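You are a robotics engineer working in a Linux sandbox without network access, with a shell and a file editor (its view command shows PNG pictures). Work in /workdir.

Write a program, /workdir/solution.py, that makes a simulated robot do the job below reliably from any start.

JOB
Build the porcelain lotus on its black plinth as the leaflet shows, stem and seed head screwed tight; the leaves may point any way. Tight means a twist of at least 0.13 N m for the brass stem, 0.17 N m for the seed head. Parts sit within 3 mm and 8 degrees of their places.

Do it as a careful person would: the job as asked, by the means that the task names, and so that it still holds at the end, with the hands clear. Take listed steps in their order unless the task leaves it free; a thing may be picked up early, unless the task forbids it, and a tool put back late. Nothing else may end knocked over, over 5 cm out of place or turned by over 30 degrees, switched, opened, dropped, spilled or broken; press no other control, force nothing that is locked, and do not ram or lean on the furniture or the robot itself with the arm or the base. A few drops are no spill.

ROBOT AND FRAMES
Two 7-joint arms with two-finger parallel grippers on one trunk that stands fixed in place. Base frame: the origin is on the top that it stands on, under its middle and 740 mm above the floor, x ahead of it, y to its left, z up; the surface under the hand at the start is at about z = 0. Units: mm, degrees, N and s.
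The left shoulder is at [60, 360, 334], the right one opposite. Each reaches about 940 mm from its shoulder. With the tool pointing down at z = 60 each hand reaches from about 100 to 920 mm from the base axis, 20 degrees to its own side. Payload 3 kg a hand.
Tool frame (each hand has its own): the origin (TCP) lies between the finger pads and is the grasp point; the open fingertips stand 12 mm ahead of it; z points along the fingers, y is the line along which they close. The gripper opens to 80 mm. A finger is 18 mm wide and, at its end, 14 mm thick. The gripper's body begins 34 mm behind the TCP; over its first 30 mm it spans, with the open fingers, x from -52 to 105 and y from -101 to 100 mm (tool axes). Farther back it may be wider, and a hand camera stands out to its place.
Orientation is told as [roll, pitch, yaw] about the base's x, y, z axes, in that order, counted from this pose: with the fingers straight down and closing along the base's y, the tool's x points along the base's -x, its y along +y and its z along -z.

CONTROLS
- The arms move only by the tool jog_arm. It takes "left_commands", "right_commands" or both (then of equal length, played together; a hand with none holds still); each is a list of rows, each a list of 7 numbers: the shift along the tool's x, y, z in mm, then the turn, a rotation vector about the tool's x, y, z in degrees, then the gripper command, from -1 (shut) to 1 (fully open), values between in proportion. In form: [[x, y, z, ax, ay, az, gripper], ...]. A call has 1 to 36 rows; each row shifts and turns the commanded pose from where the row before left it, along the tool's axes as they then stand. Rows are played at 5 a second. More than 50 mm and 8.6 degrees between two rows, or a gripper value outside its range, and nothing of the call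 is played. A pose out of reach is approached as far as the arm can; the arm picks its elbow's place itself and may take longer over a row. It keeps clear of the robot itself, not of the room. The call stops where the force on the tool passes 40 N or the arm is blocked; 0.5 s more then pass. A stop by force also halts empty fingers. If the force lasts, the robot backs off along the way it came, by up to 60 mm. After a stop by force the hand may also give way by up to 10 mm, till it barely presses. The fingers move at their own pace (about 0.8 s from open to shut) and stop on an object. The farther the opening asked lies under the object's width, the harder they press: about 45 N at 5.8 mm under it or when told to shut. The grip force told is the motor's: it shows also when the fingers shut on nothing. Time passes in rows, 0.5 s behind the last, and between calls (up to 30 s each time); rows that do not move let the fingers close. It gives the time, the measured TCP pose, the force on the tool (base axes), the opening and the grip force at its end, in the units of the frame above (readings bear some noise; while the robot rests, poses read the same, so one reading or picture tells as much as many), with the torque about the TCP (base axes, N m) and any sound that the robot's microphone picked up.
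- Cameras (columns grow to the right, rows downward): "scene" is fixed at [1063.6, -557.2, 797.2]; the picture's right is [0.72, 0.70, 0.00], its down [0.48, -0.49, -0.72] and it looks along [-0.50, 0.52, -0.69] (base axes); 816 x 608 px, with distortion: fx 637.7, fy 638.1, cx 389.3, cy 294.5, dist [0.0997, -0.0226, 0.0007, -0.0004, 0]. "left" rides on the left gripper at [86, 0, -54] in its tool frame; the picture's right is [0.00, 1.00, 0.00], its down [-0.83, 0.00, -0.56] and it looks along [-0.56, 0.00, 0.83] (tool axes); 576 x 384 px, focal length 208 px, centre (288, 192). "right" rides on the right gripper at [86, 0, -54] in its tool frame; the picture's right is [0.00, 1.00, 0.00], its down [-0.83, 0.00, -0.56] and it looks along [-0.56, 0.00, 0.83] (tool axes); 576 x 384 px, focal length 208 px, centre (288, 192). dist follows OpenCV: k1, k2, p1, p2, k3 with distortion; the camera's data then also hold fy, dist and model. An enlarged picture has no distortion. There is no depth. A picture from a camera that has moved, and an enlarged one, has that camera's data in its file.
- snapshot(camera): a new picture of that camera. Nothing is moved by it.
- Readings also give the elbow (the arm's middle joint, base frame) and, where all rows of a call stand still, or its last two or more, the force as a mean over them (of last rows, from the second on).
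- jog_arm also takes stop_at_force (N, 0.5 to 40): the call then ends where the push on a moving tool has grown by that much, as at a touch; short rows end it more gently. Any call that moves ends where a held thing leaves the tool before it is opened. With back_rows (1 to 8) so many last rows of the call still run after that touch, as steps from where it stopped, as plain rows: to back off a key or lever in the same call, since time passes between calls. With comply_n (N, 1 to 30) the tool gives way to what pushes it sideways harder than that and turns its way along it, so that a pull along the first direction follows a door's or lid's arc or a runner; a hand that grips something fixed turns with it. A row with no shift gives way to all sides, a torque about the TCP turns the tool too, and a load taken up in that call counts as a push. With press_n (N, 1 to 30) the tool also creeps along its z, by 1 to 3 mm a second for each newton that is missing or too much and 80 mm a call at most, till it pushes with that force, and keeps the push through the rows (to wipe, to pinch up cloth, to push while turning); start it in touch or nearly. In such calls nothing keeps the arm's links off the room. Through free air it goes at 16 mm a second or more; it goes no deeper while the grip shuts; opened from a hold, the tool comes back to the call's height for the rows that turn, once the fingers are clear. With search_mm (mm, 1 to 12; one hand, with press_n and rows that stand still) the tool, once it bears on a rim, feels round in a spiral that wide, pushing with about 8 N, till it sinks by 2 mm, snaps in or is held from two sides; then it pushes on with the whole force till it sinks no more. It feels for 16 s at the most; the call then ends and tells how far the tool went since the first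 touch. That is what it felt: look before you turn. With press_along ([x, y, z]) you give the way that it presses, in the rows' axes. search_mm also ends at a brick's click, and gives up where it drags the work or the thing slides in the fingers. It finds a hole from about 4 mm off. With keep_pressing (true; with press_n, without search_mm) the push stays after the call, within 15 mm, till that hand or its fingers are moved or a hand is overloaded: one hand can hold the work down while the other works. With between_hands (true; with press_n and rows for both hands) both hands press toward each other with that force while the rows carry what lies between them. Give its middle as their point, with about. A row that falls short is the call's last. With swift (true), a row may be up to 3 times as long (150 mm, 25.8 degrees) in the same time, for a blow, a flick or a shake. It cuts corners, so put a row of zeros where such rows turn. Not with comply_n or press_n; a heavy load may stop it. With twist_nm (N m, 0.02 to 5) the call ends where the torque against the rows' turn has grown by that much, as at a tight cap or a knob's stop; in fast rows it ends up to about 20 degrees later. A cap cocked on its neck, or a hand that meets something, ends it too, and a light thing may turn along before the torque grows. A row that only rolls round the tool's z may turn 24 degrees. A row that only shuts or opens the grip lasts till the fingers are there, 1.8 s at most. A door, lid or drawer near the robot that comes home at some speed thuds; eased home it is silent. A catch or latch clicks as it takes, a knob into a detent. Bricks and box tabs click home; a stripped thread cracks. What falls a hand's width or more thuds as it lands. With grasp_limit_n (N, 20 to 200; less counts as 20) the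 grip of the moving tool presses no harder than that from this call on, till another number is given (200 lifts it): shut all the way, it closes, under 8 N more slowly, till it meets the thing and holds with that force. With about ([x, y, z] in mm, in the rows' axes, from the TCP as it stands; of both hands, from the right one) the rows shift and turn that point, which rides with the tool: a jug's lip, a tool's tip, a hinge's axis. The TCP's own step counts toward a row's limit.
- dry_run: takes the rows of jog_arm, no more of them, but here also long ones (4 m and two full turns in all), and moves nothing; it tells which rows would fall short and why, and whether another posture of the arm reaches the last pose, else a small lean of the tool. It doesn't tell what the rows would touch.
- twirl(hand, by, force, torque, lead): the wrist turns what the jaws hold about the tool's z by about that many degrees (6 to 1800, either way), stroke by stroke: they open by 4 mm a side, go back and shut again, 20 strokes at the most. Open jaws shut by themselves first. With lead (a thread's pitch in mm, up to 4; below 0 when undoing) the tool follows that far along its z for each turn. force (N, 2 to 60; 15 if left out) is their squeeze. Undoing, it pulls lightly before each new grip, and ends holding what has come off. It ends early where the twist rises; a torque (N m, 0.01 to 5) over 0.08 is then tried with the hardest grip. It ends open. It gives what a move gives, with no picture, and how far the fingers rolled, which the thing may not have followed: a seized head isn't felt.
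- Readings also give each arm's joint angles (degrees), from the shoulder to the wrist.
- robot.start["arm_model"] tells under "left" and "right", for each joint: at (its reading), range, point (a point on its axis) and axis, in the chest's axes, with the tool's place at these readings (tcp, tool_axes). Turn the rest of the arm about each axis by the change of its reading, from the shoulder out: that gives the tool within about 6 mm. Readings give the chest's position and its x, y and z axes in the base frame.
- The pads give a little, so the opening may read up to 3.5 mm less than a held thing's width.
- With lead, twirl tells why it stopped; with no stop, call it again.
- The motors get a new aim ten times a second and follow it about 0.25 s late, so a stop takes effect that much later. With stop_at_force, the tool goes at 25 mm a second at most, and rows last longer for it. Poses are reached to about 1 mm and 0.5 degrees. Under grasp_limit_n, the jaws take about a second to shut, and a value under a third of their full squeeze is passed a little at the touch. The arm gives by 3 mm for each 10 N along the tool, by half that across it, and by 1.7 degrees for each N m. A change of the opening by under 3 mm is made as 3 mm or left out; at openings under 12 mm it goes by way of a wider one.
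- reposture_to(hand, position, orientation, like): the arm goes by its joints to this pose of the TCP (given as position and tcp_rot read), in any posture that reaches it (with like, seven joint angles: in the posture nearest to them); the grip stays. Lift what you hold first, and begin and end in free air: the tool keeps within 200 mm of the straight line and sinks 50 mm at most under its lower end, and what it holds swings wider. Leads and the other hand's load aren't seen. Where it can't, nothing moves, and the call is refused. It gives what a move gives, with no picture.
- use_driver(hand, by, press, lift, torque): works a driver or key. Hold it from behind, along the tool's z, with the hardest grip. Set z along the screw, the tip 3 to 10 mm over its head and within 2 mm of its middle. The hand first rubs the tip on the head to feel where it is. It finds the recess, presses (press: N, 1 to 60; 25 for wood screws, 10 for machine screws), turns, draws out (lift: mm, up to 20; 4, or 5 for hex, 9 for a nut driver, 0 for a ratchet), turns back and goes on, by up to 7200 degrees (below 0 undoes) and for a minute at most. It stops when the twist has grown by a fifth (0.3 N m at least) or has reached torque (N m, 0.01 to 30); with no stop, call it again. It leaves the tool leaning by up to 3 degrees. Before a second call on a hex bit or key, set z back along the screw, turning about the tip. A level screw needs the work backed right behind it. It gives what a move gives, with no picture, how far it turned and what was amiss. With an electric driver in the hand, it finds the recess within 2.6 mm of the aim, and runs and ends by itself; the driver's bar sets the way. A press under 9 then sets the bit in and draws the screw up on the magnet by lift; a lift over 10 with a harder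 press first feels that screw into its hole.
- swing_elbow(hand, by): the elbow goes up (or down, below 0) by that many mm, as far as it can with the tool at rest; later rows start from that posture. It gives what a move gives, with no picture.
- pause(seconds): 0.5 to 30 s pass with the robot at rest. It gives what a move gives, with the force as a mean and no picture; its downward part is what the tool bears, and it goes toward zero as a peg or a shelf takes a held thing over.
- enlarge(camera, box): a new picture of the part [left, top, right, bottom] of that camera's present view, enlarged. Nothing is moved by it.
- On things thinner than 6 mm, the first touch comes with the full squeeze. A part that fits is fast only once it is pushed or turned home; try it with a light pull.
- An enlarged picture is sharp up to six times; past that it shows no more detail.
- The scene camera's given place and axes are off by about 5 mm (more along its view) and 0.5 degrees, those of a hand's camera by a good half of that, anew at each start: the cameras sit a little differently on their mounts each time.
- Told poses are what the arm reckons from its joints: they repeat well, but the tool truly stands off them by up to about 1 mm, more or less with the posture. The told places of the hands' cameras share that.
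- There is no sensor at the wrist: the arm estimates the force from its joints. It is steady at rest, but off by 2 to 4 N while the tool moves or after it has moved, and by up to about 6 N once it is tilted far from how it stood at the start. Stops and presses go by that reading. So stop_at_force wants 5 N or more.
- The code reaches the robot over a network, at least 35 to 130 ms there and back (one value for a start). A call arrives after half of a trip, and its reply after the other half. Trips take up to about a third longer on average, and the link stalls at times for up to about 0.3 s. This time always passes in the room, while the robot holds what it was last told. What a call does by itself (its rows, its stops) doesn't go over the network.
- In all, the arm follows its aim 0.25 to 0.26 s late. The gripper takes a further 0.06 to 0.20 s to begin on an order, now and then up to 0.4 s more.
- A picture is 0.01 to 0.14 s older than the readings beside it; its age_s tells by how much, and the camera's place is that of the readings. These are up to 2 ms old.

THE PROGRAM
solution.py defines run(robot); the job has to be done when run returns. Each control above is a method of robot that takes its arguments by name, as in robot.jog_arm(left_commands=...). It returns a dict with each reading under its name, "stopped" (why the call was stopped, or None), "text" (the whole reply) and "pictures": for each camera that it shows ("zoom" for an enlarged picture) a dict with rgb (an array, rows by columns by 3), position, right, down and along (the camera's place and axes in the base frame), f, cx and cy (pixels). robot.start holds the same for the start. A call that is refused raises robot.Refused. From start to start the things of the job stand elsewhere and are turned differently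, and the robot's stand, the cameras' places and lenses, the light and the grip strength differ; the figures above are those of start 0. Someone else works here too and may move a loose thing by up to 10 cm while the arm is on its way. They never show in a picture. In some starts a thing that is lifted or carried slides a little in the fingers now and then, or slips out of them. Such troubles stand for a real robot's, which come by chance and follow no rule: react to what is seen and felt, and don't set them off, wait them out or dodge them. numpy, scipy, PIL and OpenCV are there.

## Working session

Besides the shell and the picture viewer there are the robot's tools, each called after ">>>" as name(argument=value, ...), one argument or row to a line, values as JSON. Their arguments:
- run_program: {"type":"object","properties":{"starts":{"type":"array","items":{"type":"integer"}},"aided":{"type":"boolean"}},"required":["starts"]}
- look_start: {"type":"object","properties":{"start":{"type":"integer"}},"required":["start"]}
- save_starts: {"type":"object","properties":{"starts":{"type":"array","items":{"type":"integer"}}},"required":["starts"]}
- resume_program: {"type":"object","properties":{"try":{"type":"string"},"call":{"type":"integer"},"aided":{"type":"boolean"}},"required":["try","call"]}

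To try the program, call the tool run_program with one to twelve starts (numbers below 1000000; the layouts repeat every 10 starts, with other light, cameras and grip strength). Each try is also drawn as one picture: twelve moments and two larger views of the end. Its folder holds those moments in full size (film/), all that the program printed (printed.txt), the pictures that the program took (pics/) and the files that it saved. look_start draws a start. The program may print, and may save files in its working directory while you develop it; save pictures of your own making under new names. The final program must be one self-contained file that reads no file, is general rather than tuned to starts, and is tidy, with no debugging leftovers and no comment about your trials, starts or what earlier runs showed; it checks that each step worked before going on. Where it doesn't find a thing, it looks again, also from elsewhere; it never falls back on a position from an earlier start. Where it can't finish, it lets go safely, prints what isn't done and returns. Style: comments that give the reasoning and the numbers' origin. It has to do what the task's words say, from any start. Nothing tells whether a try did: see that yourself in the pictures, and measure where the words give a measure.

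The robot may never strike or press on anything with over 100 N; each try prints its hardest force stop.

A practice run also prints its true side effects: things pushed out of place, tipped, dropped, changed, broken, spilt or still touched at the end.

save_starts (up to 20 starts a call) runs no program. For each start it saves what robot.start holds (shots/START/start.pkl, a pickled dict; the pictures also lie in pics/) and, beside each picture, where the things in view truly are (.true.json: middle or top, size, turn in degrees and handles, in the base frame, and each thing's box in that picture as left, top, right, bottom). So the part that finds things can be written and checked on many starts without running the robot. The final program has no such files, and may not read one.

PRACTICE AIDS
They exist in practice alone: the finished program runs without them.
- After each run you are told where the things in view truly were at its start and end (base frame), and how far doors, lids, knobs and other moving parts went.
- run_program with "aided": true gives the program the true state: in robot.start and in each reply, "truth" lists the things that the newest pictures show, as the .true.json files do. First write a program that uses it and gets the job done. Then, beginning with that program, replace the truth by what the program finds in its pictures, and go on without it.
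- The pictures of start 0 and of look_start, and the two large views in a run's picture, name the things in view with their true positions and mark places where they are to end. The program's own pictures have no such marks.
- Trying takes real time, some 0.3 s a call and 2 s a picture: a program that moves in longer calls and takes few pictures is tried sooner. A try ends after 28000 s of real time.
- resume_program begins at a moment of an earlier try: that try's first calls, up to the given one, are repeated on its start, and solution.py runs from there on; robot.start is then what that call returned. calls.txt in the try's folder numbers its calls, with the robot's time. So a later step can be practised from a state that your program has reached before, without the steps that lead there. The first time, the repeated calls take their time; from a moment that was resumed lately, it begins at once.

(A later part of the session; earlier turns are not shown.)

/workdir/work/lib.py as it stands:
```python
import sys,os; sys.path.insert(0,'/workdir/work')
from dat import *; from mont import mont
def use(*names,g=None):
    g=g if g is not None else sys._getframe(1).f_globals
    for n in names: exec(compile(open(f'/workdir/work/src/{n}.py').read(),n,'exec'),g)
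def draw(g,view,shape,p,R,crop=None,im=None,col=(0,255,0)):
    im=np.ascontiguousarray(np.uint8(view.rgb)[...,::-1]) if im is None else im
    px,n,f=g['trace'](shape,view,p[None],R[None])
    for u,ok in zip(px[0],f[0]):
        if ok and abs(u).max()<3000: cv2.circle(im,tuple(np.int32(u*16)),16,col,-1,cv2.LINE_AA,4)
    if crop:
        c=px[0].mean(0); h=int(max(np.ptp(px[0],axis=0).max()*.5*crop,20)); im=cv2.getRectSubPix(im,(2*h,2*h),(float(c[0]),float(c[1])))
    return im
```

```bash
cd /workdir/work; cat src/job.py
```

```text
# ---------------------------------------------------------------- the job

@dataclass
class Grip:
    height: float           # of the TCP over the part's underside; the fingertips stay off its petals or stalk
    pitches: tuple          # of the hand against the part's axis, best first
    width: float            # what the jaws read on it
    opening: float          # for the approach
    force: float = 200      # no limit


PUSH = 22       # N on the plinth, which then bears more twist than the pads can give
FIRM = 32       # N; the pads then slip on the stem's foot or the seed head at about twice the twist asked for
# At a pitch of 40 degrees the stem passes the palm, so low parts can be brought near their seats.
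GRIPS = {STEM: Grip(155, (0, 40), 8, 30), BEAD: Grip(17.5, (40, 25, 0), 17, 32),
         LARGE_LEAF: Grip(17.5, (40, 25, 0), 17, 32), SMALL_LEAF: Grip(17.5, (40, 25, 0), 17, 32),
         SEPALS: Grip(17.5, (0, 20, 40), 17, 26), WIDEST: Grip(20, (0, 14, -22), 17, 25),
         WIDE: Grip(20.5, (0, 14, -22), 17, 25), NARROW: Grip(22.5, (0, 14, -22), 17, 24),
         SMALLEST: Grip(26, (0, 20, 45), 57, 70, 20),       # too tight for fingers inside: by two opposite tips
         SEED_HEAD: Grip(24, (0, 40, -22), 26, 40, FIRM)}

ORDER = (STEM, BEAD, LARGE_LEAF, BEAD, SMALL_LEAF, BEAD, SEPALS, WIDEST, WIDE, NARROW, SMALLEST, SEED_HEAD)
PETAL_YAWS = {SEPALS: 90, WIDEST: 0, WIDE: 22.5, NARROW: 90, SMALLEST: 0}      # the leaflet's view from above
DRAG = {SEPALS: 1, WIDEST: 2, WIDE: 3, NARROW: 4, SMALLEST: 5}      # degrees that the seed head takes them along
TURNS, LEAD = {STEM: 4, SEED_HEAD: 6}, 1.25        # from resting on the thread to its stop; M8
FIRST_TURN = 45     # degrees that make a thread catch, so that the part can be let go
TIP_TOP = PLINTH_TOP + STEM_LENGTH
SURE = 0.36         # a part that is there scores 0.45 to 0.9, a wrong guess about 0.25
SHOULDER = TIP_TOP - 13.5       # where the thread ends and the full rod begins
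PECKS = [0.75 * np.sqrt(k) * heading(137.5 * k) for k in range(20)]     # a sunflower's spiral, 1.3 mm apart


class Lotus:
    """The work in progress: where the plinth stands and what is on it."""

    def __init__(self, robot):
        self.hands = [Hand(robot, 'right'), Hand(robot, 'left')]
        self.plinth, self.stack = None, []      # the stack lists the parts that sit
        self.mishaps = Setback, robot.Refused

    def other(self, hand):
        return self.hands[hand is self.hands[0]]

    @property
    def level(self):
        """The height at which the next part belongs."""
        return PLINTH_TOP + sum(part.kind.height for part in self.stack)

    def wanted_yaw(self, kind):
        """The leaves point ahead, which leaves both sides free for a hand to hold the plinth."""
        return 0 if kind in LEAVES else wrap(self.plinth.yaw, 90) + PETAL_YAWS[kind] + DRAG[kind]

    def in_flower(self, points):
        """How many of these points come within 12 mm of the stem or of a part on it."""
        near, z = np.zeros(points.shape[:-1], bool), points[..., 2]
        for part in self.stack:
            kind, base = part.kind, part.place[2]
            radius = kind.size if kind in LEAVES else kind.reach
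            middle = self.plinth.place + (kind.reach - radius) * heading(part.yaw)
            within = np.hypot(points[..., 0] - middle[0], points[..., 1] - middle[1]) < radius + 12
            near |= within & (z > base - 12) & (z < base + kind.top + 12)
        return near.sum()

    # ------------------------------------------------ finding

    def fit_plinth(self, view, near):
        """Updates the plinth's pose from a view from the side, where the flower hides little of it."""
        places = near * [1, 1, 0] + grid(steps(33, 3), steps(33, 3), [0])[:, None]
        guesses = [best_pose(PLINTH.shape[::2], [view], places, spins(90, 4), 2.5)]
        if self.plinth:
            guesses.append((self.plinth.place, self.plinth.axes))
        fits = [Part(PLINTH, *refine(PLINTH.shape, [view], *guess, FLAT, UP, (4, 3, 2, 1.5, 1, 1))) for guess in guesses]
        plinth = max(fits, key=lambda fit: fit.score([view]))
        if plinth.score([view]) > 0.42:     # with one side right it scores 0.35, with two hidden 0.45
            self.plinth = plinth
        return self.plinth is plinth

    def find_plinth(self, hand, survey):
        return any(self.fit_plinth(hand.zoom(spot, 110), spot[0]) for _, spot in survey.spots(PLINTH)[:2])

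    def surveys(self, lookout):
        """What both hands see from this lookout."""
        for hand in self.hands:
            hand.to_lookout()
        surveys = {}
        for hand in self.hands:
            hand.to_lookout(lookout)
            surveys[hand] = hand.survey()
        return surveys

    def find(self, kind):
        """Such a part, the hand on its side, and that hand's survey."""
        for lookout in LOOKOUTS:
            surveys = self.surveys(lookout)
            if lookout is LOOKOUTS[0] or self.plinth is None:
                any(self.find_plinth(*pair) for pair in surveys.items())
            if self.plinth is None:
                continue
            spots = [(merit, spot, hand) for hand in self.hands for merit, spot in surveys[hand].spots(kind)
                     if (spot.mean(0) - self.plinth.place)[1] * hand.side > -20
                     and not self.on_flower(spot[0], surveys[hand].view.eye)]
            if kind in PETAL_YAWS:          # having slipped out, it may lie on the flower
                across = self.plinth.at(self.level + 22) + [[0, -45, 0], [0, 45, 0]]
                spots.append((0, across, self.hands[LOOKOUTS.index(lookout) % 2]))
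            for _, spot, hand in sorted(spots, key=lambda found: -found[0]):
                self.other(hand).to_lookout()
                views = hand.stereo(spot, kind.reach + 22 - 0.5 * kind.size * (kind in LEAVES) + 16 * (kind is STEM))
                score, part = recognise(kind, views, spot, surveys[hand].table)
                if score > SURE and (np.hypot(*(part.place - self.plinth.place)[:2]) > 12 or part.place[2] > self.level):
                    surveys[hand].note_edges(views, part)
                    return hand, part, surveys[hand]
        raise Setback(f'no {kind.name} is to be seen')

    def on_flower(self, spot, eye):
        """Whether the line of sight to this spot passes the parts that are on the stem."""
        sight = np.linspace(spot, eye, 60)
        sight = sight[sight[:, 2] < self.level]
        return len(self.stack) > 1 and np.hypot(*(sight - self.plinth.place)[:, :2].T).min() < 30

    # ------------------------------------------------ picking up

    def grasps(self, part):
        """TCP poses that hold the part so that it can go on the stem, each with a cost."""
        grip, kind = GRIPS[part.kind], part.kind
        facing = np.degrees(np.arctan2(*-part.axes[1::-1, 2]))      # the yaw at which its top is toward the camera
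        if kind is SEED_HEAD and part.tilt > 135:       # only to set it aside
            return [(0, part.at(10.5), attitude(yaw, 45)) for yaw in range(0, 360, 10)]
        if kind in (BEAD, SEED_HEAD) and part.tilt > 60:
            # The seed head is taken aslant, so that the hand clears the petals once it is upright. Along
            # a board's edge or close to the robot, only a grip that serves to set it aside may be left.
            ways = [(0, 0, 0), (0, 180, 0)] if kind is BEAD else [(0, 0, 68 - part.tilt), (0, 180, 40)]
            ways += [(250 + pitch, way, pitch) for way, pitch in [(0, 45), (180, 45), *product((90, 270), (0, 25, 45))]]
            along = {0: 22 if kind is SEED_HEAD else kind.top / 2, 90: kind.top / 2}
            return [(cost, part.at(along[way % 180]) + max(4.5, pitch / 6) * UP, attitude(facing + way, pitch))
                    for cost, way, pitch in ways]       # raised, so that the fingertips stay off the table
        if kind is STEM and part.tilt > 60:
            R = righting(-heading(facing), part.axes[:, 2]) @ attitude(facing)
            return [(abs(length - 95), part.at(length) - 4 * R[:, 2], R) for length in (95, 80, 110)]
        yaws = (part.yaw + steps(30, 10) if kind in LEAVES else           # the blade lies under the hand
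                part.yaw + np.arange(30, 360, 60) if kind is SMALLEST else np.arange(0, 360, 10))
        return [(100 * rank + 0.6 * abs(yaw - part.yaw) * (kind in LEAVES),
                 part.at(grip.height + 0.1 * abs(pitch) * (kind in PETAL_YAWS)),
                 righting(UP, part.axes[:, 2]) @ attitude(yaw, pitch))
                for rank, pitch in enumerate(grip.pitches) for yaw in yaws]

    def choose_grasp(self, hand, part, survey, avoid):
        """The grasp in reach whose way in and out is the clearest, with the wrist well inside its
        range. Near the flower that way may have to pass outward of it. The costs are weighed so
        that 100 is worth going to the next best pitch; `avoid` lists the grasps that have failed."""
        points, choices = hand_points(GRIPS[part.kind].opening), []
        radial = (part.at(part.kind.height) - self.plinth.place) * [1, 1, 0]
        distance = np.linalg.norm(radial)
        outs = [0 * UP] + [way * radial / distance for way in (55, 110) if self.stack and 12 < distance < 190]
        for (cost, p, R), out in product(self.grasps(part), outs):
            back, lifts = -60 * R[:, 2], out + np.outer([14, 70, 130], UP)
            body = p + np.array([0 * UP, back / 3, back, back + out, *lifts])[:, None] + points @ R.T
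            yaw, lean = hand.split(R)
            bearing = np.degrees(np.arctan2(*(p - hand.shoulder)[1::-1]))
            wrists = hand.wrists(np.vstack([p, np.linspace(p + back + out, aloft(p + back + out), 5)]), R)
            spans = np.linalg.norm(wrists - hand.shoulder, axis=1)
            cost += 100 * max(abs(yaw - bearing + 45 * hand.side) - 140, 0)            # joint 7: 164 either way
            cost += 100 * max(spans.max() - 680, 0) + 3 * max(235 - spans.min(), 0)    # stretched at 720, folded at 212
            cost += 20 * max(150 - np.linalg.norm(wrists - self.plinth.at(190), axis=1).min(), 0) * bool(self.stack)
            cost += 30 * max(105 - survey.from_leaflet(wrists).min(), 0)               # the forearm's end is that bulky
            cost += 3 * survey.crowding(body[:5], part).sum() + 0.2 * abs(yaw - 0.8 * lean[1] * hand.side)
            cost += 50 * self.in_flower(body) + 200 * self.in_flower(part.points + lifts[:, None]) + np.linalg.norm(out)
            cost += 300 * sum(abs(wrap(yaw - tried)) < 25 and np.linalg.norm(p - where) < 30 for where, tried in avoid)
            choices.append((cost, p, R, out))
        for _, p, R, out in sorted(choices, key=lambda choice: choice[0])[:60]:
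            before = p - 60 * R[:, 2]
            if hand.reaches((aloft(before + out), R), (before + out, R), (p, R), (aloft(p + out), R)):
                return p, R, out
        raise Setback(f'the {part.kind.name} is out of reach')

    def line_up(self, hand, part, survey, avoid):
        """Brings the open hand before the part and looks again: someone may have moved it meanwhile."""
        hand.opening, tried = GRIPS[part.kind].opening, list(avoid)
        for _ in range(3):
            hand.rise()
            p, R, out = self.choose_grasp(hand, part, survey, tried)
            avoid.append((p, hand.split(R)[0]))
            hand.come_down(p - 60 * R[:, 2], R, out)
            view = hand.zoom(part.points, 10)
            seen = from_near_by(view, part)
            if seen.score([view]) < SURE:
                break
            if seen.axes[:, 2] @ part.axes[:, 2] < 0 and part.kind is BEAD:
                seen = seen.reversed()
            if seen.axes[:, 2] @ part.axes[:, 2] > np.cos(np.radians(6)):
                turned = righting(part.axes[:, 2], seen.axes[:, 2])
                return seen, seen.place + turned @ (p - part.place), turned @ R
            part = seen
        raise Setback(f'the {part.kind.name} is no longer where it was')

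    def pick_up(self, hand, part, survey, avoid):
        """The last 35 mm are felt for, and the opening tells whether the jaws have the part."""
        kind, grip = part.kind, GRIPS[part.kind]
        seen, p, R = self.line_up(hand, part, survey, avoid)
        hand.move((p - 35 * R[:, 2], R))
        if not (hand.go((p - 3 * R[:, 2], R), stop_at_force=10) and hand.settle(p, R)):
            if kind is not STEM or seen.tilt < 60 or np.linalg.norm(hand.p - p) > BOARD + 4:
                hand.go((p - 60 * R[:, 2], R), step=20)
                raise Setback(f'something is in the way to the {kind.name}')
            seen.place = seen.place + (hand.p - p) @ R[:, 2] * R[:, 2]      # the fingertips have met what the rod lies on

        hand.grip(0, grasp_limit_n=grip.force)
        if kind in BOWLS:       # nearly shut, the fingers reach deeper into it and get more of the hub
            hand.grip(hand.width + 3.5)
            hand.go((hand.p + (grip.height - 17) * R[:, 2], R), stop_at_force=6)
            hand.grip(0)
        if abs(hand.width - grip.width) > 4:
            hand.let_go()
            raise Setback(f'the jaws did not close on the {kind.name}')
        if kind is BEAD and seen.axes[:, 2] @ R[:, 0] < -0.5:
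            seen = seen.reversed()
        hand.held, hand.source = seen.seen_from(hand.p, hand.R), (hand.p, hand.R, hand.outward)
        hand.held.place[1] -= hand.held.at(-hand.held.place @ hand.held.axes[:, 2])[1]      # the jaws centre it
        hand.move((hand.p + 14 * UP, hand.R), step=10)
        hand.rise()
        if abs(hand.held.axes[1, 2]) > 0.7 or abs(hand.pitch_needed) > 100:
            avoid.clear()       # it will lie differently
            self.set_aside(hand, seen, survey)
            raise Setback(f'the {kind.name} lay awkwardly')

    def put_back(self, hand):
        """Sets the held part down where it came from; the stem, whose peg is hard to meet, on the plinth."""
        p, R, out = hand.source
        if hand.held.kind is STEM:
            R = self.threading_axes(hand)
            p = self.plinth.at(PLINTH_TOP - 5) + [0, 33 * hand.side, 0] - R @ hand.held.place
        hand.rise()
        hand.come_down(p + (14 if out.any() else 35) * UP, R, out)
        for _ in range(3):
            if hand.go((p, R), stop_at_force=7) or 'blocked' not in hand.reply['stopped']:
                break
        hand.let_go()

    def set_aside(self, hand, part, survey):
        """Lays a part down in the open, where it can be gripped as it has to go on. The hand
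        cannot turn it right over, so what was upside down is laid on its side."""
        places = grid(np.arange(460, 581, 20), hand.side * np.arange(240, 381, 20), [BOARD + 3])
        crowding = survey.crowding(places[:, None] + grid(steps(54, 6), steps(54, 6), [0]), part)
        hand.source = places[crowding.argmin()], hand.source[1] @ turn([0, 1, 0], -70 * (part.tilt > 135)), 0 * UP
        self.put_back(hand)
< truncated lines 247-312 >
...ow.top - below.height) * (below is not STEM)
        outside, overhead = body[radius > kind.size, 2].min(), body[radius < 6, 2].min(initial=TIP_TOP)
        return max(self.level, tops + 4 - outside, TIP_TOP + 4 - overhead)

    def peck(self, hand, p, R, ledge, spread):
        """Lowers the held part, whose underside is at z = 0 for the TCP place p, past this ledge. Where
        it catches there, it is lifted and tried again in a spiral. Gives the p at which it went by."""
        lowest, above = self.lowest_base(hand), ledge + 4
        for offset in PECKS:
            tried = p + spread * offset
            hand.settle(tried + above * UP, R)
            arrived = hand.go((tried + (lowest - 3 * (hand.held.kind in TURNS)) * UP, R), stop_at_force=7)
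            base = hand.p[2] - p[2]
            if arrived or base < max((ledge + lowest) / 2, ledge - 7):
                return tried
            above = base + 3
            hand.move((hand.p + 3 * UP, R))
            if hand.held.kind is STEM:      # each touch swings it a little between the pads
                p, R = self.aim(hand)

    def thread(self, hand):
        """Brings the held part down over the stud or the stem. These take it only from about 1 mm
        off, and the stem's shoulder from half that."""
        kind = hand.held.kind
        top = TIP_TOP if self.stack else STUD_TOP
        for _ in range(3):
            self.approach(hand, top)
            if kind is STEM:
                self.feel_foot(hand)
            p, R = self.aim(hand)
            passed = self.peck(hand, p, R, top, 1)
            if passed is not None and kind not in TURNS and hand.p[2] - p[2] > SHOULDER - 2.5:
                passed = self.peck(hand, passed, R, SHOULDER, 0.45)
            if passed is not None:
                return
            hand.move((hand.p * [1, 1, 0] + (p[2] + top + 12) * UP, R), step=10)
        raise Setback(f'the {kind.name} does not go on')

    def put_on(self, hand, part, survey, avoid):
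        """A loose part slides the rest of its way down the stem; a threaded one is turned till it holds."""
        kind = part.kind
        self.pick_up(hand, part, survey, avoid)
        self.thread(hand)
        if kind in TURNS:
            self.plinth.place = hand.held.moved(hand.p, hand.R).place * [1, 1, 0]
            hand.swivel(self.plinth.place, FIRST_TURN, FIRST_TURN * LEAD / 360)
        hand.let_go()

    def push_down(self, hand, leaf):
        """The blade's weight may wedge a leaf on the stem. The fingers straddle the stem and push on
        the hub, with the hand laid so flat that the camera stays beside the stem."""
        R, out, hand.opening = attitude(90 * hand.side, 72), heading(90 * hand.side), 30.0
        hand.come_down(self.plinth.at(leaf.place[2] + leaf.kind.top + 22) + 5 * out, R, 70 * out)
        hand.grip(13)
        hand.go((self.plinth.at(self.level + leaf.kind.top + 14) + 5 * out, R), stop_at_force=7)
        hand.move((hand.p + 6 * UP, R))
        hand.rise()

    def side_view(self, hand, wanted):
        """A view of the plinth and the stem, in which heights show against the plinth."""
        R = turn([1, 0, 0], -30 * hand.side) @ attitude(0, 20)
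        hand.opening = 80.0
        hand.move((self.plinth.place + [-20, 230 * hand.side, 370] - R @ hand.lens_place, R))
        return hand.zoom(np.vstack([self.plinth.points, wanted.points, self.plinth.at(TIP_TOP + 25)]), 12)

    def on_stem(self, hand, kind):
        """The pose of such a part on the stem, at its level or above, if this hand sees it there."""
        self.other(hand).to_lookout()
        view = self.side_view(hand, Part(kind, self.plinth.at(self.level), np.eye(3)))
        if not self.fit_plinth(view, self.plinth.place):
            any(self.find_plinth(*pair) for pair in self.surveys(LOOKOUTS[0]).items())
            raise Setback('the plinth is no longer where it was')
        heights = np.arange(self.level - 6, self.level + 14 if kind in TURNS else TIP_TOP, 1.5)
        places = self.plinth.place + grid(steps(1, 1), [0], heights)[:, None]
        sag = turn([0, 1, 0], 4.5 * (kind in LEAVES))       # as far as the bore's play lets a blade droop
        pose = best_pose(kind.shape[::2], [view], places, spins(kind.period, 4) @ sag, 1.2)
        pose = refine(kind.shape, [view], *pose, np.eye(3)[::2], UP if kind.period else ())
        if kind in PETAL_YAWS:          # the rings above lean with the leaves
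            pose = refine(kind.shape, [view], *pose, np.eye(3)[::2], np.eye(3))
        if Part(kind, *pose).score([view]) > SURE:
            return Part(kind, *pose)

    def inspect(self, first, kind):
        """What one hand does not see on the stem, the other may."""
        for hand in (first, self.other(first)):
            try:
                part = self.on_stem(hand, kind)
                if part:
                    return part
            except self.mishaps as mishap:
                print(mishap)

    def turn_ring(self, hand, ring, degrees):
        """Turns a seated ring clockwise. The smallest is taken by two tips. The stem keeps the hand
        from the others' hubs, so the fingers go down on both sides of one petal and take it along."""
        kind, grip = ring.kind, GRIPS[ring.kind]
        yaw = 75 * hand.side + wrap(ring.yaw - 75 * hand.side, kind.period)
        if kind is SMALLEST:
            hand.opening = grip.opening
            hand.come_down(ring.at(grip.height + 25), attitude(yaw - 90 * hand.side))
            hand.move((ring.at(grip.height), hand.R), stop_at_force=8)
            hand.grip(0, grasp_limit_n=grip.force)
            hand.roll(degrees)
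            hand.let_go()
            return
        R = attitude(yaw, 22 * (kind is SEPALS))        # so low down, the camera has to lean away from the stem
        tip, play = ring.at(kind.top) + (kind.reach - 4) * heading(yaw), np.sign(degrees) * 80 / kind.reach     # 1.4 mm
        hand.opening = np.radians(kind.period) * kind.reach - 18        # from notch to notch, less a finger
        hand.come_down(tip + 18 * UP, R)
        hand.go((tip - UP, R), stop_at_force=6)
        hand.move((hand.p + UP, R))
        hand.swivel(ring.place, degrees + play)
        hand.swivel(ring.place, -play)
        hand.rise()

    def true_up(self, hand):
        """Sees to it that the topmost ring is turned as in the leaflet, which shows best from above."""
        kind = self.stack[-1].kind
        for _ in range(4):
            near = self.plinth.at(self.level - kind.height)
            hand.opening = 80.0
            hand.move(hand.camera_at(self.plinth.at(TRAVEL + 125), 34))
            view = hand.zoom(near + kind.top * UP, kind.reach + 10)
            places = near + grid(steps(6, 1.5), steps(6, 1.5), [0])[:, None]
            pose = best_pose(kind.shape, [view], places, spins(kind.period, 3), 1.2)
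            ring = Part(kind, *refine(kind.shape, [view], *pose, FLAT, UP))
            error = wrap(ring.yaw - self.wanted_yaw(kind), kind.period)
            if ring.score([view]) < SURE or abs(error) < 4:
                return
            self.turn_ring(hand, ring, error)
        print(f'The {kind.name} may be left turned by {error:.0f} degrees')

    # ------------------------------------------------ screwing

    def hold_plinth(self, hand):
        """The plinth is loose and would turn along. Both fingertips press on it, far apart, with the
        hand lying low under the other one: near the middle, or as near as the petals let the camera."""
        hand.opening, known = 68.0, self.plinth.place
        hand.move((self.plinth.at(210) + 150 * heading(90 * hand.side), attitude(90 * hand.side, 69)))
        if not self.fit_plinth(hand.zoom(self.plinth.points, 25), known):
            raise Setback('the plinth is no longer where it was')
        if np.linalg.norm(self.plinth.place - known) < 9:       # within what this view can tell
            self.plinth.place = known
        yaw, near = 80 * hand.side + wrap(self.plinth.yaw - 80 * hand.side, 90), 55 if self.stack else 28
        way_in = (150, 170), (95, 80), (near, 49)       # distance from the stem and height: under the petals
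        hand.move(*[(self.plinth.at(z) + r * heading(yaw), attitude(yaw, 69)) for r, z in way_in])
        hand.outward = 58 * heading(yaw) + 90 * UP      # back the same way, clear of the leaves
        hand.go((hand.p - 14 * UP, hand.R), step=1.4, stop_at_force=8)
        self.keep_pressing(hand, hand.reply)

    def keep_pressing(self, hand, reply):
        """Takes up the push on the plinth unless this reply shows it: an overload ends it."""
        for _ in range(4):
            if reply[hand.name + '_force'][2] > 0.7 * PUSH:
                return
            hand.play([[0] * 6] * 6, press_n=PUSH, press_along=[float(v) for v in -UP @ hand.R], keep_pressing=True)
            reply = hand.reply
        raise Setback('the plinth cannot be held')

    def stroke(self, hand, part, degrees, sink):
        """Grips the part from above, turns it, and looks where it then stands."""
        grip, R = GRIPS[part.kind], attitude(135 - 85 * hand.side)      # 270 degrees from joint 7's other end
        hand.settle(part.at(grip.height), R)
        self.keep_pressing(self.other(hand), hand.reply)
        hand.grip(0, grasp_limit_n=FIRM)
        if abs(hand.width - grip.width) > 4:
            raise Setback(f'the jaws did not close on the {part.kind.name}')
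        hand.roll(degrees, sink)
        hand.grip(grip.width + 14)
        hand.roll(-degrees)
        return hand.look_at(Part(part.kind, part.at(-sink), part.axes))

    def screw(self, hand, kind, height):
        """Screws the part down by this height, and then tight."""
        helper, grip, R = self.other(hand), GRIPS[kind], attitude(135 - 85 * hand.side)
        self.hold_plinth(helper)
        part = Part(kind, self.plinth.at(self.level + height), np.eye(3))
        hand.opening = grip.width + 30
        hand.move((aloft(part.place) + 10 * UP, R))
        hand.move((part.at(grip.height), R), stop_at_force=10)
        part = hand.look_at(part)
        degrees = 360 * height / LEAD + 25      # the pads lose a little on each stroke
        count = int(np.ceil(degrees / 270))
        for _ in range(count):
            part = self.stroke(hand, part, degrees / count, height / count)
        if kind is STEM:
            hand.rise()
            self.tighten_foot(hand, part.place * [1, 1, 0], helper.split(helper.R)[0] + 180 * hand.side + 12)
        else:
            self.tighten_head(hand, part)
            hand.rise()
        self.release_plinth(helper)

    def release_plinth(self, hand):
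        hand.move((hand.p + 12 * UP, hand.R))
        hand.let_go()

    def tighten_foot(self, hand, post, yaw):
        """The pads slip on the 8 mm rod at about the twist asked for; on the 24 mm foot they give more."""
        R = attitude(yaw, 68)
        p, back = post + (PLINTH_TOP + 16) * UP + 6.5 * heading(yaw), 45 * heading(yaw)
        hand.opening = 36.0
        hand.move((aloft(p + 2.7 * back), R), (p + back + 40 * UP, R), (p + back, R))
        hand.move((p + back / 20, R), stop_at_force=12)
        for _ in range(3):
            hand.settle(p, R)
            self.keep_pressing(self.other(hand), hand.reply)
            hand.grip(0, grasp_limit_n=FIRM)
            if abs(hand.width - 24) > 4:
                raise Setback("the jaws did not close on the stem's foot")
            hand.swivel(post, 24)
            hand.grip(36)
        hand.move((p, R), (p + back, R), (p + back + 40 * UP, R), (aloft(p + 2.7 * back), R))

    def tighten_head(self, hand, head):
        """The wrist's torque is too rough a gauge. The head is tight, and the stem with it, once the
        seeds hardly follow while the pads slip round it. A stroke is shorter than the 51 degrees from
        seed to seed, so that they tell the turn, and so that the slipping does not drag the plinth."""
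        for _ in range(30):
            before, head = head, self.stroke(hand, head, 40, 0)
            if wrap(before.yaw - head.yaw - 20, SEED_HEAD.period) + 20 < 8:
                return
        raise Setback('the seed head does not come tight')

    # ------------------------------------------------ the whole

    def add(self, kind):
        """Puts the next part on. After each attempt, what is seen on the stem decides how to go on."""
        hand, part, avoid = self.hands[0], None, []
        for _ in range(8):
            done = kind not in TURNS
            try:
                if part is None:
                    hand, loose, survey = self.find(kind)
                    if kind in RINGS and loose.place[2] < self.level - 40:
                        self.true_up(hand)      # only now, as a ring that slips out may turn the one below
                    self.put_on(hand, loose, survey, avoid)
                    if kind is SEED_HEAD:
                        self.true_up(hand)
                elif kind not in TURNS and part.place[2] > SHOULDER - 8:        # it has caught on the thread
                    self.put_on(hand, part, self.surveys(LOOKOUTS[0])[hand], avoid)
                elif kind in LEAVES:
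                    self.push_down(hand, part)
                elif kind not in TURNS:     # nothing on the smooth rod can hold it up, so the other hand looks
                    hand = self.other(hand)
                if kind in TURNS:
                    height = part.place[2] - self.level + 0.5 if part else (TURNS[kind] - FIRST_TURN / 360) * LEAD
                    self.screw(hand, kind, max(height, 0))
                    done = True
            except self.mishaps as mishap:
                print(mishap)
                self.clear_hands()
            if self.plinth is None:
                break
            part = self.inspect(hand, kind)
            if done and part and abs(part.place[2] - self.level) < (2.5 if kind in TURNS else 4):
                self.stack.append(part)
                return
        raise Setback(f'the {kind.name} could not be brought to its place')

    def clear_hands(self):
        """Puts down what is held and takes both hands out of the way, whatever happens meanwhile."""
        for hand in 3 * self.hands:
            try:
                if hand.held:
                    self.put_back(hand)
                elif hand.reply[hand.name + '_force'][2] > 0.5 * PUSH:
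                    self.release_plinth(hand)
                if hand.p[2] < TRAVEL - 5:
                    hand.let_go()
                hand.to_lookout()
            except self.mishaps as mishap:
                print(mishap)

    def build(self):
        for hand in self.hands:
            hand.calibrate()
        for kind in ORDER:
            self.add(kind)


def run(robot):
    lotus = Lotus(robot)
    try:
        lotus.build()
    except lotus.mishaps as reason:
        print('Stopped:', reason)
        print('Not done:', ', '.join(kind.name for kind in ORDER[len(lotus.stack):]))
    lotus.clear_hands()
```

```bash
cd /workdir/work; sed -n 245,314p src/job.py
```

```text
        hand.source = places[crowding.argmin()], hand.source[1] @ turn([0, 1, 0], -70 * (part.tilt > 135)), 0 * UP
        self.put_back(hand)

    # ------------------------------------------------ threading

    def threading_axes(self, hand):
        """Tool axes that hold the part upright and turned as it is to sit. A leaning hand comes from its own side."""
        kind = hand.held.kind
        yaw = 0.8 * hand.pitch_needed * hand.side + FIRST_TURN / 2 * (kind in TURNS)
        if kind in LEAVES or kind in PETAL_YAWS:
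            yaw += wrap(self.wanted_yaw(kind) - hand.held.moved(0, hand.upright(yaw)).yaw, kind.period)
        return hand.upright(yaw)

    def aim(self, hand):
        """The tool pose that would stand the held part, as it sits now, on the table under the post."""
        hand.look_in_hand()
        R = self.threading_axes(hand)
        return self.plinth.place - R @ hand.held.place, R

    def sight_post(self, hand):
        """The foot of the upright through the stud or the stem's tip, as this hand sees it."""
        shape, base = (TIP, PLINTH_TOP * UP) if self.stack else (STUD, 0 * UP)
        view = hand.zoom(self.plinth.place + base + shape[0, 2] * UP, 22)
        places = self.plinth.place + base + grid(steps(8, 0.8), steps(8, 0.8), [0])
        place, axes = refine(shape, [view], *best_pose(shape, [view], places, LEVEL, 0.7), FLAT, reaches=(1, 1, 0.6, 0.4))
        if scores(shape, [view], place[None], LEVEL, 0.3)[0] > SURE:
            return place - base

    def approach(self, hand, top):
        """Looks at the post from 60 mm aside, where the held part does not hide it, then hovers over it."""
        for lookout in LOOKOUTS:
            R = self.threading_axes(hand)
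            yaw, stem = hand.split(R)[0], hand.held.kind is STEM
            across = stem and hand.pitch_needed > 60        # then the rod runs under the camera
            aside = self.plinth.place + 60 * heading(yaw + 40 * across)
            steep = attitude(yaw, np.clip(hand.pitch_needed, 0, 40))
            over = top + 12 + 12 * stem                     # the stem may have slid a long way
            hand.move((aloft(aside), steep), (aside + over * UP - R @ hand.held.place, steep), step=35)
            post = self.sight_post(hand)
            if post is not None:
                self.plinth.place = post
                p, R = self.aim(hand)
                hand.move((p + (top + 12) * UP, R))
                return
            hand.rise()         # the plinth may have been moved
            hand.move((np.array([500, 330 * hand.side, TRAVEL + 60]), steep))
            self.other(hand).to_lookout(lookout)
            self.find_plinth(self.other(hand), self.other(hand).survey())
            self.other(hand).to_lookout()
        raise Setback('the top of the stem is not to be seen')

    def feel_foot(self, hand):
        """Touches the stud beside the foot's hole, which tells how far the stem hangs from the hand."""
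        p, R = hand.p, hand.R
        hand.move((p + 6.5 * R[:, 1], R))
        if not hand.go((hand.p - 22 * UP, R), stop_at_force=7):
            hand.held.place = hand.held.at(STUD_TOP - hand.held.moved(hand.p, hand.R).place[2])
        hand.move((hand.p + 8 * UP, R), (p * [1, 1, 0] + (hand.p[2] + 8) * UP, R))

    def lowest_base(self, hand):
        """How low the held part can be brought: onto its seat, unless the stem's tip meets the
        hand or the hand meets the parts below before that."""
        kind = hand.held.kind
        if kind in TURNS:
            return self.level + TURNS[kind] * LEAD - 0.5 * (kind is SEED_HEAD)
        body = (hand_points(hand.width) - hand.held.place) @ hand.held.axes
        radius, below = np.hypot(body[:, 0], body[:, 1]), self.stack[-1].kind
        tops = self.level + (below.top - below.height) * (below is not STEM)
        outside, overhead = body[radius > kind.size, 2].min(), body[radius < 6, 2].min(initial=TIP_TOP)
        return max(self.level, tops + 4 - outside, TIP_TOP + 4 - overhead)
```

```bash
cd /workdir/work; cat src/hand.py
```

```text
# ---------------------------------------------------------------- a hand with its camera

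class Setback(Exception):
    """A step did not work."""


class OutOfReach(Setback):
    """A straight move ran into the arm's own limits."""


def hand_points(opening):
    """Points that fill the hand (tool frame), from boxes measured on its pictures."""
    w = opening / 2
    boxes = [((-9, 9), (w, w + 14), (-10, 9)), ((-9, 9), (w + 4, w + 28), (-35, -10)),      # finger
             ((-18, 18), (0, 101), (-107, -35)), ((-52, -18), (0, 17), (-81, -44)),         # palm, box on its back
             ((-40, 40), (0, 40), (-200, -107)), ((80, 108), (0, 13), (-80, -50))]          # wrist, camera
    stalk = np.linspace([29, 0, -88], [80, 0, -67], 20)
    half = np.vstack([stalk] + [grid(*[np.linspace(a, b, int((b - a) / 6) + 2) for a, b in box]) for box in boxes])
    return np.vstack([half, half * [1, -1, 1]])


TRAVEL = 255.0      # TCP height that carries any part over the stem's tip (211) and the stem over any part
LOOKOUTS = [(500, 330, 470, 22), (400, 330, 430, 34), (600, 330, 380, 16), (480, 520, 400, 22), (480, 150, 400, 22)]


def aloft(point):
    return point + max(TRAVEL - point[2], 0) * UP


class Hand(Arm):
    """A lookout is a camera place (x, y on the hand's own side, z) and the hand's pitch. The
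    first one shows that whole side of the table and is out of the other hand's way."""

    def __init__(self, robot, name):
        super().__init__(robot, name)
        self.mount = np.zeros(6)
        self.held = self.source = None      # the part in the tool's frame; the grasp that picked it up
        self.outward = np.zeros(3)          # the way out from under the flower
        told = View(robot.start['pictures'][name], self.mount)
        self.lens_place, self.lens_axes = self.R.T @ (told.eye - self.p), self.R.T @ told.axes
        self.f, self.centre = told.f, told.centre

    def play(self, rows, **options):
        complete = super().play(rows, **options)
        if self.held and (self.width < 3 or 'left the tool' in (self.reply['stopped'] or '')):
            kind, self.held = self.held.kind, None
            raise Setback(f'the {kind.name} slipped out')
        return complete

    def move(self, *poses, **options):
        """As go, but it has to arrive. After a press, or with the arm folded up, a call may end short."""
        for _ in range(3):
            if not self.go(*poses, **options) and 'force' in self.reply['stopped']:
                break
            if np.linalg.norm(self.p - poses[-1][0]) < 4:
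                return
            if not self.reply['stopped']:
                poses = poses[-1:]
        if 'out of reach' in self.reply['text']:
            raise OutOfReach(f'the {self.name} arm is at its limits')
        raise Setback(f'the {self.name} hand did not get through: {self.reply["stopped"]}')

    def escape(self, *poses, **options):
        """As move, on the way up and out. An arm that is too folded up for that goes by its joints."""
        try:
            self.move(*poses, **options)
        except OutOfReach:
            if self.p[2] < 110:     # it may sink by 50 mm on the way, and parts stand up to 53 mm high
                raise
            self.unwind()

    def unwind(self):
        """To the first lookout, in a posture like the one that the arm was handed over in."""
        x, y, z, pitch = LOOKOUTS[0]
        place = self.camera_at(np.array([x, y * self.side, z]), pitch)[0]
        self.read(self.robot.reposture_to(hand=self.name, position=place.tolist(), orientation=[0, pitch, 0],
                                          like=self.easy_joints))

    def camera_at(self, place, pitch):
        R = attitude(0, pitch)
        return place - R @ self.lens_place, R

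    def to_lookout(self, lookout=LOOKOUTS[0]):
        x, y, z, pitch = lookout
        pose = self.camera_at(np.array([x, y * self.side, z]), pitch)
        if np.linalg.norm(pose[0] - self.p) > 5:
            self.opening = 80.0
            self.escape(pose)
        if lookout is LOOKOUTS[0] and abs(self.joints[2]) > 45:     # the elbow has strayed; the forearm would sweep low
            self.unwind()

    def picture(self, box=None):
        """The camera's picture, whole or enlarged. Its told place gives the tool's pose anew."""
        time.sleep(0.4)         # the arm still creeps when a move returns
        if box is None:
            picture = self.robot.snapshot(camera=self.name)['pictures'][self.name]
        else:
            picture = self.robot.enlarge(camera=self.name, box=[int(v) for v in box])['pictures']['zoom']
        self.R = np.column_stack([picture['right'], picture['down'], picture['along']]) @ self.lens_axes.T
        self.p = picture['position'] - self.R @ self.lens_place
        return picture

    def calibrate(self):
        """The camera sits a few mm off its told place, which is more than a bore forgives."""
        for lookout in LOOKOUTS:
            self.to_lookout(lookout)
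            self.mount, score = mount_error(self.picture([144, 192, 432, 384]), self.p, self.R, self.opening)
            if score > 0.6:
                return
        raise Setback(f'the {self.name} camera does not show its fingers')

    def survey(self):
        return Survey(View(self.picture(), self.mount))

    def zoom(self, points, margin):
        """An enlarged view of these points and so many mm around them."""
        around = np.reshape(points, (-1, 1, 3)) + margin * np.vstack([np.eye(3), -np.eye(3)])
        q = ((around.reshape(-1, 3) - self.p) @ self.R - self.lens_place) @ self.lens_axes - self.mount[:3]
        pixels = self.centre + self.f * q[:, :2] / np.maximum(q[:, 2:], 1)
        low, high = pixels.min(0), pixels.max(0)
        half = np.clip(np.ceil(max((high - low) / [6, 4])), 16, 96) * np.array([3, 2])      # from 1 to 6 times
        middle = np.clip(np.round((low + high) / 2), half, [576, 384] - half)
        return View(self.picture([*(middle - half), *(middle + half)]), self.mount)

    def stereo(self, points, margin):
        """Two views from 140 mm apart, with the fingers at travelling height. The arm cannot fold
        to bring the camera nearer than x = 340, nor stretch it more than 620 mm from the shoulder."""
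        x, y, z = points.mean(0)
        views, pitch = [], np.interp(x, [290, 390], [45, 20])
        for dy in (70, -70) if self.p[1] > y else (-70, 70):
            ahead = self.shoulder[0] + np.sqrt(620 ** 2 - min(abs(y + dy - self.shoulder[1]), 550) ** 2)
            self.move(self.camera_at(np.array([np.clip(x - 50, 340, ahead), y + dy, max(TRAVEL + 95, z + 210)]), pitch))
            views.append(self.zoom(points, margin))
        return views

    def come_down(self, p, R, outward=np.zeros(3)):
        """From travelling height to this pose, straight down at `outward` from it and then inward."""
        self.move((aloft(p + outward), R))
        self.outward = outward
        self.move((p + outward, R), (p, R), step=25)

    def rise(self):
        """Up to travelling height."""
        clear, self.outward = self.p + self.outward, np.zeros(3)
        if self.p[2] < TRAVEL - 5:
            self.escape((clear, self.R), (aloft(clear), self.R))

    def let_go(self):
        """Opens a little and draws back along the fingers. Opened by 6 mm, they may wedge in a bowl."""
        gap, self.held = 4 if self.held and self.held.kind in BOWLS else 8, None
        self.grip(self.width + gap)
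        self.escape((self.p - 40 * self.R[:, 2], self.R), step=25)
        self.rise()

    def swivel(self, centre, degrees, advance=0.0):
        """Turns clockwise (from above) about the upright through centre, sinking by advance."""
        fractions = np.linspace(0, 1, int(abs(degrees) / 7.5) + 2)[1:]
        return self.go(*[(centre + turn(UP, -f * degrees) @ (self.p - centre) - f * advance * UP,
                          turn(UP, -f * degrees) @ self.R) for f in fractions])

    def look_in_hand(self):
        """Finds how the held part sits now: it may have slid or turned between the pads."""
        kind = self.held.kind
        shown = Part(LEAF_HUB if kind in LEAVES else kind, self.held.place, self.held.axes)     # the palm hides the blade
        view = self.zoom(shown.moved(self.p, self.R).points, 8)
        was = shown.moved(self.p, self.R)
        score, part = stem_in_hand(view, was, self.p, self.R) if kind is STEM else part_in_hand(view, was, self.R)
        if score < 0.75 * SURE:        # the hand hides some of it
            raise Setback(f'the {kind.name} cannot be made out in the hand')
        self.held = Part(kind, part.place, part.axes).seen_from(self.p, self.R)

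    def look_at(self, near):
        """The stem or the seed head between the open fingers. The stem's thread would mislead the
        fit from here, so it is left out, and the stem's height is taken as given."""
        kind, view = ROD if near.kind is STEM else near.kind, self.zoom(near.points, 8)
        places = near.place + grid(steps(9, 1), steps(9, 1), [0])[:, None]
        place, axes = best_pose(kind.shape[::2], [view], places, spins(kind.period, 4), 1.2)
        part = Part(kind, *refine(kind.shape, [view], place, axes, *((FLAT, ()) if kind is ROD else (np.eye(3), UP))))
        if part.score([view]) < SURE:
            raise Setback(f'the {kind.name} is no longer where it was')
        return Part(near.kind, part.place, part.axes)

    @property
    def pitch_needed(self):
        """The hand's pitch at which the held part stands upright."""
        return np.degrees(np.arctan2(self.held.axes[0, 2], -self.held.axes[2, 2]))

    def upright(self, yaw):
        """Tool axes near this yaw that hold the part upright."""
        axis = self.held.axes[:, 2]
        if axis[2] < -np.cos(np.radians(1.5)):      # within what the fit can tell
            return attitude(yaw)
        R = attitude(yaw, self.pitch_needed)
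        return righting(R @ axis, UP) @ R
```

```bash
cd /workdir; ls runs/034_start200/pics/*.png | sed 's/.*\///' | tr '\n' ' '; echo; sed -n 370,520p runs/034_start200/calls.txt | cut -c1-150
```

```text
000_left.png 000_right.png 000_scene.png 002_zoom.png 004_zoom.png 005_right.png 007_left.png 008_zoom.png 011_zoom.png 013_zoom.png 018_zoom.png 028_zoom.png 029_zoom.png 035_zoom.png 041_zoom.png 048_zoom.png 061_zoom.png 069_zoom.png 079_zoom.png 086_zoom.png 094_zoom.png 103_zoom.png 113_zoom.png 122_zoom.png 157_zoom.png 159_right.png 160_left.png 161_zoom.png 163_zoom.png 165_zoom.png 170_zoom.png 176_zoom.png 180_zoom.png 182_right.png 183_left.png 184_zoom.png 186_zoom.png 189_zoom.png 193_zoom.png 204_zoom.png 205_zoom.png 207_zoom.png 215_zoom.png 217_right.png 218_left.png 219_zoom.png 221_zoom.png 224_zoom.png 228_zoom.png 237_zoom.png 238_zoom.png 240_zoom.png 250_zoom.png 252_right.png 253_left.png 254_zoom.png 256_zoom.png 258_zoom.png 263_zoom.png 273_zoom.png 274_zoom.png 277_zoom.png 286_zoom.png 288_right.png 290_left.png 291_zoom.png 293_zoom.png 295_zoom.png 299_zoom.png 310_zoom.png 311_zoom.png 313_zoom.png 323_zoom.png 325_right.png 326_left.png 327_zoom.png 329_zoom.png 331_zoom.png 335_zoom.png 346_zoom.png 347_zoom.png 349_zoom.png 358_zoom.png 360_right.png 361_left.png 362_zoom.png 364_zoom.png 366_zoom.png 370_zoom.png 381_zoom.png 382_zoom.png 384_zoom.png 393_zoom.png 395_right.png 396_left.png 398_zoom.png 400_zoom.png 402_zoom.png 404_zoom.png 408_zoom.png 421_zoom.png 422_zoom.png 424_zoom.png 433_zoom.png 435_right.png 436_left.png 437_zoom.png 439_zoom.png 442_zoom.png 444_zoom.png 448_zoom.png 461_zoom.png 462_zoom.png 465_zoom.png 474_zoom.png 476_right.png 477_left.png 478_zoom.png 480_zoom.png 482_zoom.png 484_zoom.png 489_zoom.png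 504_zoom.png 507_zoom.png 509_right.png 510_left.png 511_zoom.png 514_zoom.png 516_zoom.png 518_zoom.png 522_zoom.png 535_zoom.png 536_zoom.png 539_zoom.png 550_zoom.png 553_zoom.png 555_right.png 556_left.png 557_zoom.png 560_zoom.png 562_zoom.png 564_zoom.png 568_zoom.png 579_zoom.png 580_zoom.png 582_zoom.png 621_zoom.png 623_right.png 625_left.png 626_zoom.png 628_zoom.png 630_zoom.png 632_zoom.png 641_zoom.png 645_zoom.png 655_zoom.png 656_zoom.png 658_zoom.png 666_zoom.png 669_right.png 670_left.png 671_zoom.png 673_zoom.png 675_zoom.png 679_zoom.png 690_zoom.png 691_zoom.png 693_zoom.png 702_zoom.png 704_zoom.png 710_zoom.png 718_zoom.png 725_zoom.png 732_zoom.png 740_zoom.png 747_zoom.png 753_zoom.png 760_zoom.png 768_zoom.png 776_zoom.png 782_zoom.png 788_zoom.png 796_zoom.png 806_zoom.png 
370 478.1 s jog_arm
371 479.3 s jog_arm
372 480.1 s jog_arm
373 481.1 s jog_arm
374 482.1 s jog_arm
375 483.8 s jog_arm
376 487.1 s jog_arm
377 487.6 s enlarge
378 488.1 s enlarge
379 489.1 s jog_arm
380 489.6 s enlarge
381 490.4 s jog_arm
382 491.2 s jog_arm
383 491.9 s jog_arm
384 494.6 s jog_arm
385 495.9 s jog_arm
386 496.9 s jog_arm
387 498.0 s jog_arm
388 499.6 s jog_arm
389 500.0 s enlarge
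390 502.1 s jog_arm
391 502.6 s snapshot
392 503.1 s snapshot
393 503.6 s enlarge
394 505.9 s jog_arm
395 506.4 s enlarge
396 508.6 s jog_arm
397 509.0 s enlarge
398 510.9 s jog_arm
399 511.4 s enlarge
400 512.7 s dry_run
401 514.5 s jog_arm
402 517.5 s jog_arm
403 518.0 s enlarge
404 518.8 s jog_arm
405 520.7 s jog_arm
406 521.5 s jog_arm
407 522.2 s jog_arm
408 523.0 s jog_arm
409 524.2 s jog_arm
410 525.5 s jog_arm
411 526.5 s jog_arm
412 527.5 s jog_arm
413 528.5 s jog_arm
414 530.4 s jog_arm
415 532.6 s jog_arm
416 533.0 s enlarge
417 533.5 s enlarge
418 534.6 s jog_arm
419 535.0 s enlarge
420 535.9 s jog_arm
421 536.6 s jog_arm
422 537.4 s jog_arm
423 540.1 s jog_arm
424 541.4 s jog_arm
425 542.4 s jog_arm
426 543.4 s jog_arm
427 545.1 s jog_arm
428 545.6 s enlarge
429 547.6 s jog_arm
430 548.1 s snapshot
431 548.6 s snapshot
432 549.1 s enlarge
433 550.6 s jog_arm
434 551.0 s enlarge
435 553.2 s jog_arm
436 553.6 s enlarge
437 557.6 s jog_arm
438 558.1 s enlarge
439 559.9 s dry_run
440 563.0 s jog_arm
441 565.9 s jog_arm
442 566.4 s enlarge
443 567.2 s jog_arm
444 569.1 s jog_arm
445 569.9 s jog_arm
446 570.6 s jog_arm
447 571.4 s jog_arm
448 572.4 s jog_arm
449 573.7 s jog_arm
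450 574.8 s jog_arm
451 575.7 s jog_arm
452 576.7 s jog_arm
453 578.5 s jog_arm
454 581.1 s jog_arm
455 583.0 s jog_arm
456 584.6 s jog_arm
457 585.1 s enlarge
458 587.0 s jog_arm
459 588.6 s jog_arm
460 589.1 s enlarge
461 591.1 s jog_arm
462 591.5 s snapshot
463 592.0 s snapshot
464 592.5 s enlarge
465 594.4 s jog_arm
466 594.8 s enlarge
467 596.2 s jog_arm
468 596.7 s enlarge
469 598.2 s jog_arm
470 598.6 s enlarge
471 602.8 s dry_run
472 606.3 s jog_arm
473 608.5 s jog_arm
474 609.0 s enlarge
475 610.0 s jog_arm
476 611.8 s jog_arm
477 612.6 s jog_arm
478 613.3 s jog_arm
479 614.1 s jog_arm
480 615.1 s jog_arm
481 616.3 s jog_arm
482 617.4 s jog_arm
483 618.4 s jog_arm
484 619.4 s jog_arm
485 621.1 s jog_arm
486 623.7 s jog_arm
487 624.1 s enlarge
488 624.7 s enlarge
489 627.6 s jog_arm
490 628.0 s enlarge
491 629.1 s jog_arm
492 634.5 s jog_arm
493 636.9 s jog_arm
494 639.1 s jog_arm
495 640.0 s jog_arm
496 641.0 s jog_arm
497 642.8 s jog_arm
498 646.1 s jog_arm
499 650.0 s reposture_to
500 651.6 s jog_arm
501 652.1 s enlarge
502 653.9 s jog_arm
503 655.5 s jog_arm
504 655.9 s enlarge
505 657.9 s jog_arm
506 658.4 s snapshot
507 658.9 s snapshot
508 659.4 s enlarge
509 662.0 s jog_arm
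510 662.4 s enlarge
511 663.8 s jog_arm
512 664.3 s enlarge
513 666.3 s jog_arm
514 666.8 s enlarge
515 670.9 s dry_run
516 675.1 s jog_arm
517 677.2 s jog_arm
518 677.7 s enlarge
519 678.5 s jog_arm
520 680.4 s jog_arm
```

```bash
cd /workdir/work; cat show.py; python3 show.py 034 200 474 478 480 482 484 489 504 507 511 514 516 518 522 535 536 539 550 553 557 560 562 564 568 579 580 582 621
```

```text
from lib import *
run,s=int(sys.argv[1]),int(sys.argv[2]); P=pics(run,s); ns=[int(a) for a in sys.argv[3:]]
mont([bgr(P[n],f"{n} {P[n]['ctx'].split('/')[-1]}") for n in ns],'a.png',min(len(ns),4) if len(ns)!=6 else 3,400 if len(ns)>6 else 480)Traceback (most recent call last):
  File "/workdir/work/show.py", line 2, in <module>
    run,s=int(sys.argv[1]),int(sys.argv[2]); P=pics(run,s); ns=[int(a) for a in sys.argv[3:]]
                                               ~~~~^^^^^^^
  File "/workdir/work/dat.py", line 12, in pics
    P=[e for e in pickle.load(open(f'/workdir/runs/{run:03d}_start{s}/log.pkl','rb')) if e['tag']=='pic']
                              ~~~~^^^^^^^^^^^^^^^^^^^^^^^^^^^^^^^^^^^^^^^^^^^^^^^^^^
FileNotFoundError: [Errno 2] No such file or directory: '/workdir/runs/034_start200/log.pkl'
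```

View /workdir/work/a.png

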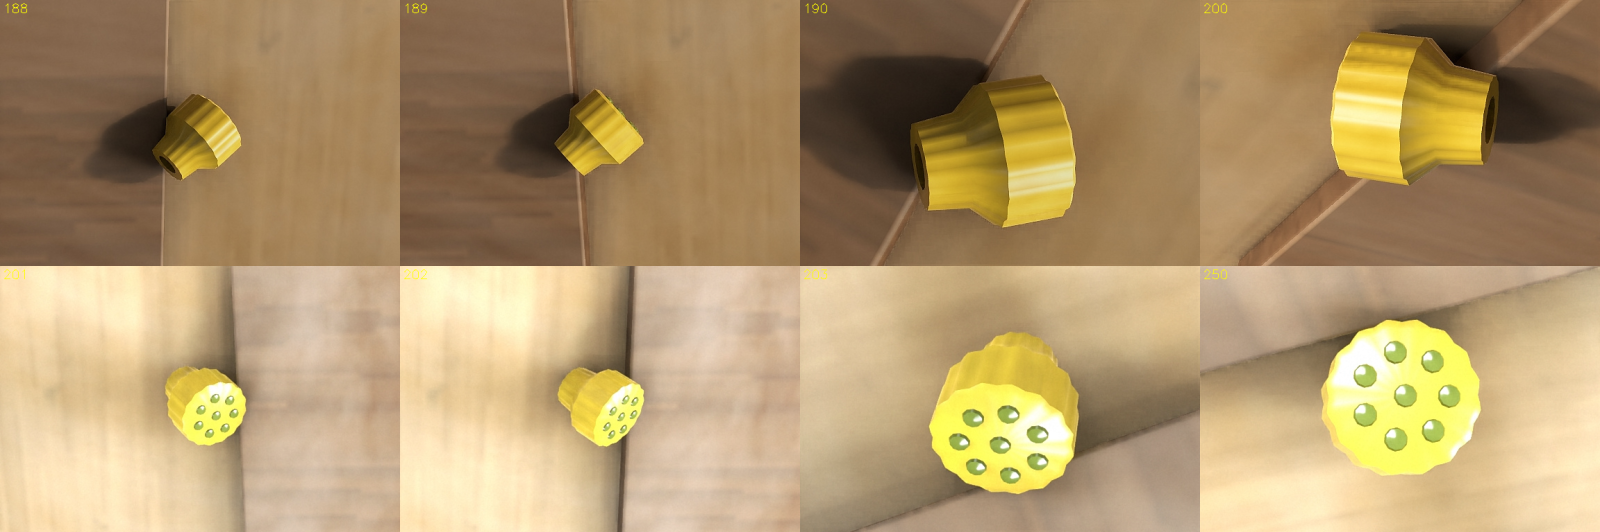

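```bash
cd /workdir/work; cat > showp.py <<'E'
import sys,glob,cv2,numpy as np
run,s=sys.argv[1],sys.argv[2]; ns=sys.argv[3:]
ims=[]
for n in ns:
    f=glob.glob(f'/workdir/runs/{run}_start{s}/pics/{int(n):03d}_*.png')[0]
    im=cv2.imread(f); im=cv2.resize(im,(330,220),interpolation=cv2.INTER_AREA)
    cv2.putText(im,n,(3,14),0,0.5,(0,255,255),1); ims.append(im)
while len(ims)%5: ims.append(np.zeros_like(ims[0]))
cv2.imwrite('a.png',np.vstack([np.hstack(ims[i:i+5]) for i in range(0,len(ims),5)]))
E
python3 showp.py 034 200 474 478 480 482 484 489 504 507 511 514 516 518 522 535 536 539 550 553 557 560 562 564 568 579 580 582 621 628 630 632
```

```text
(no output)
```

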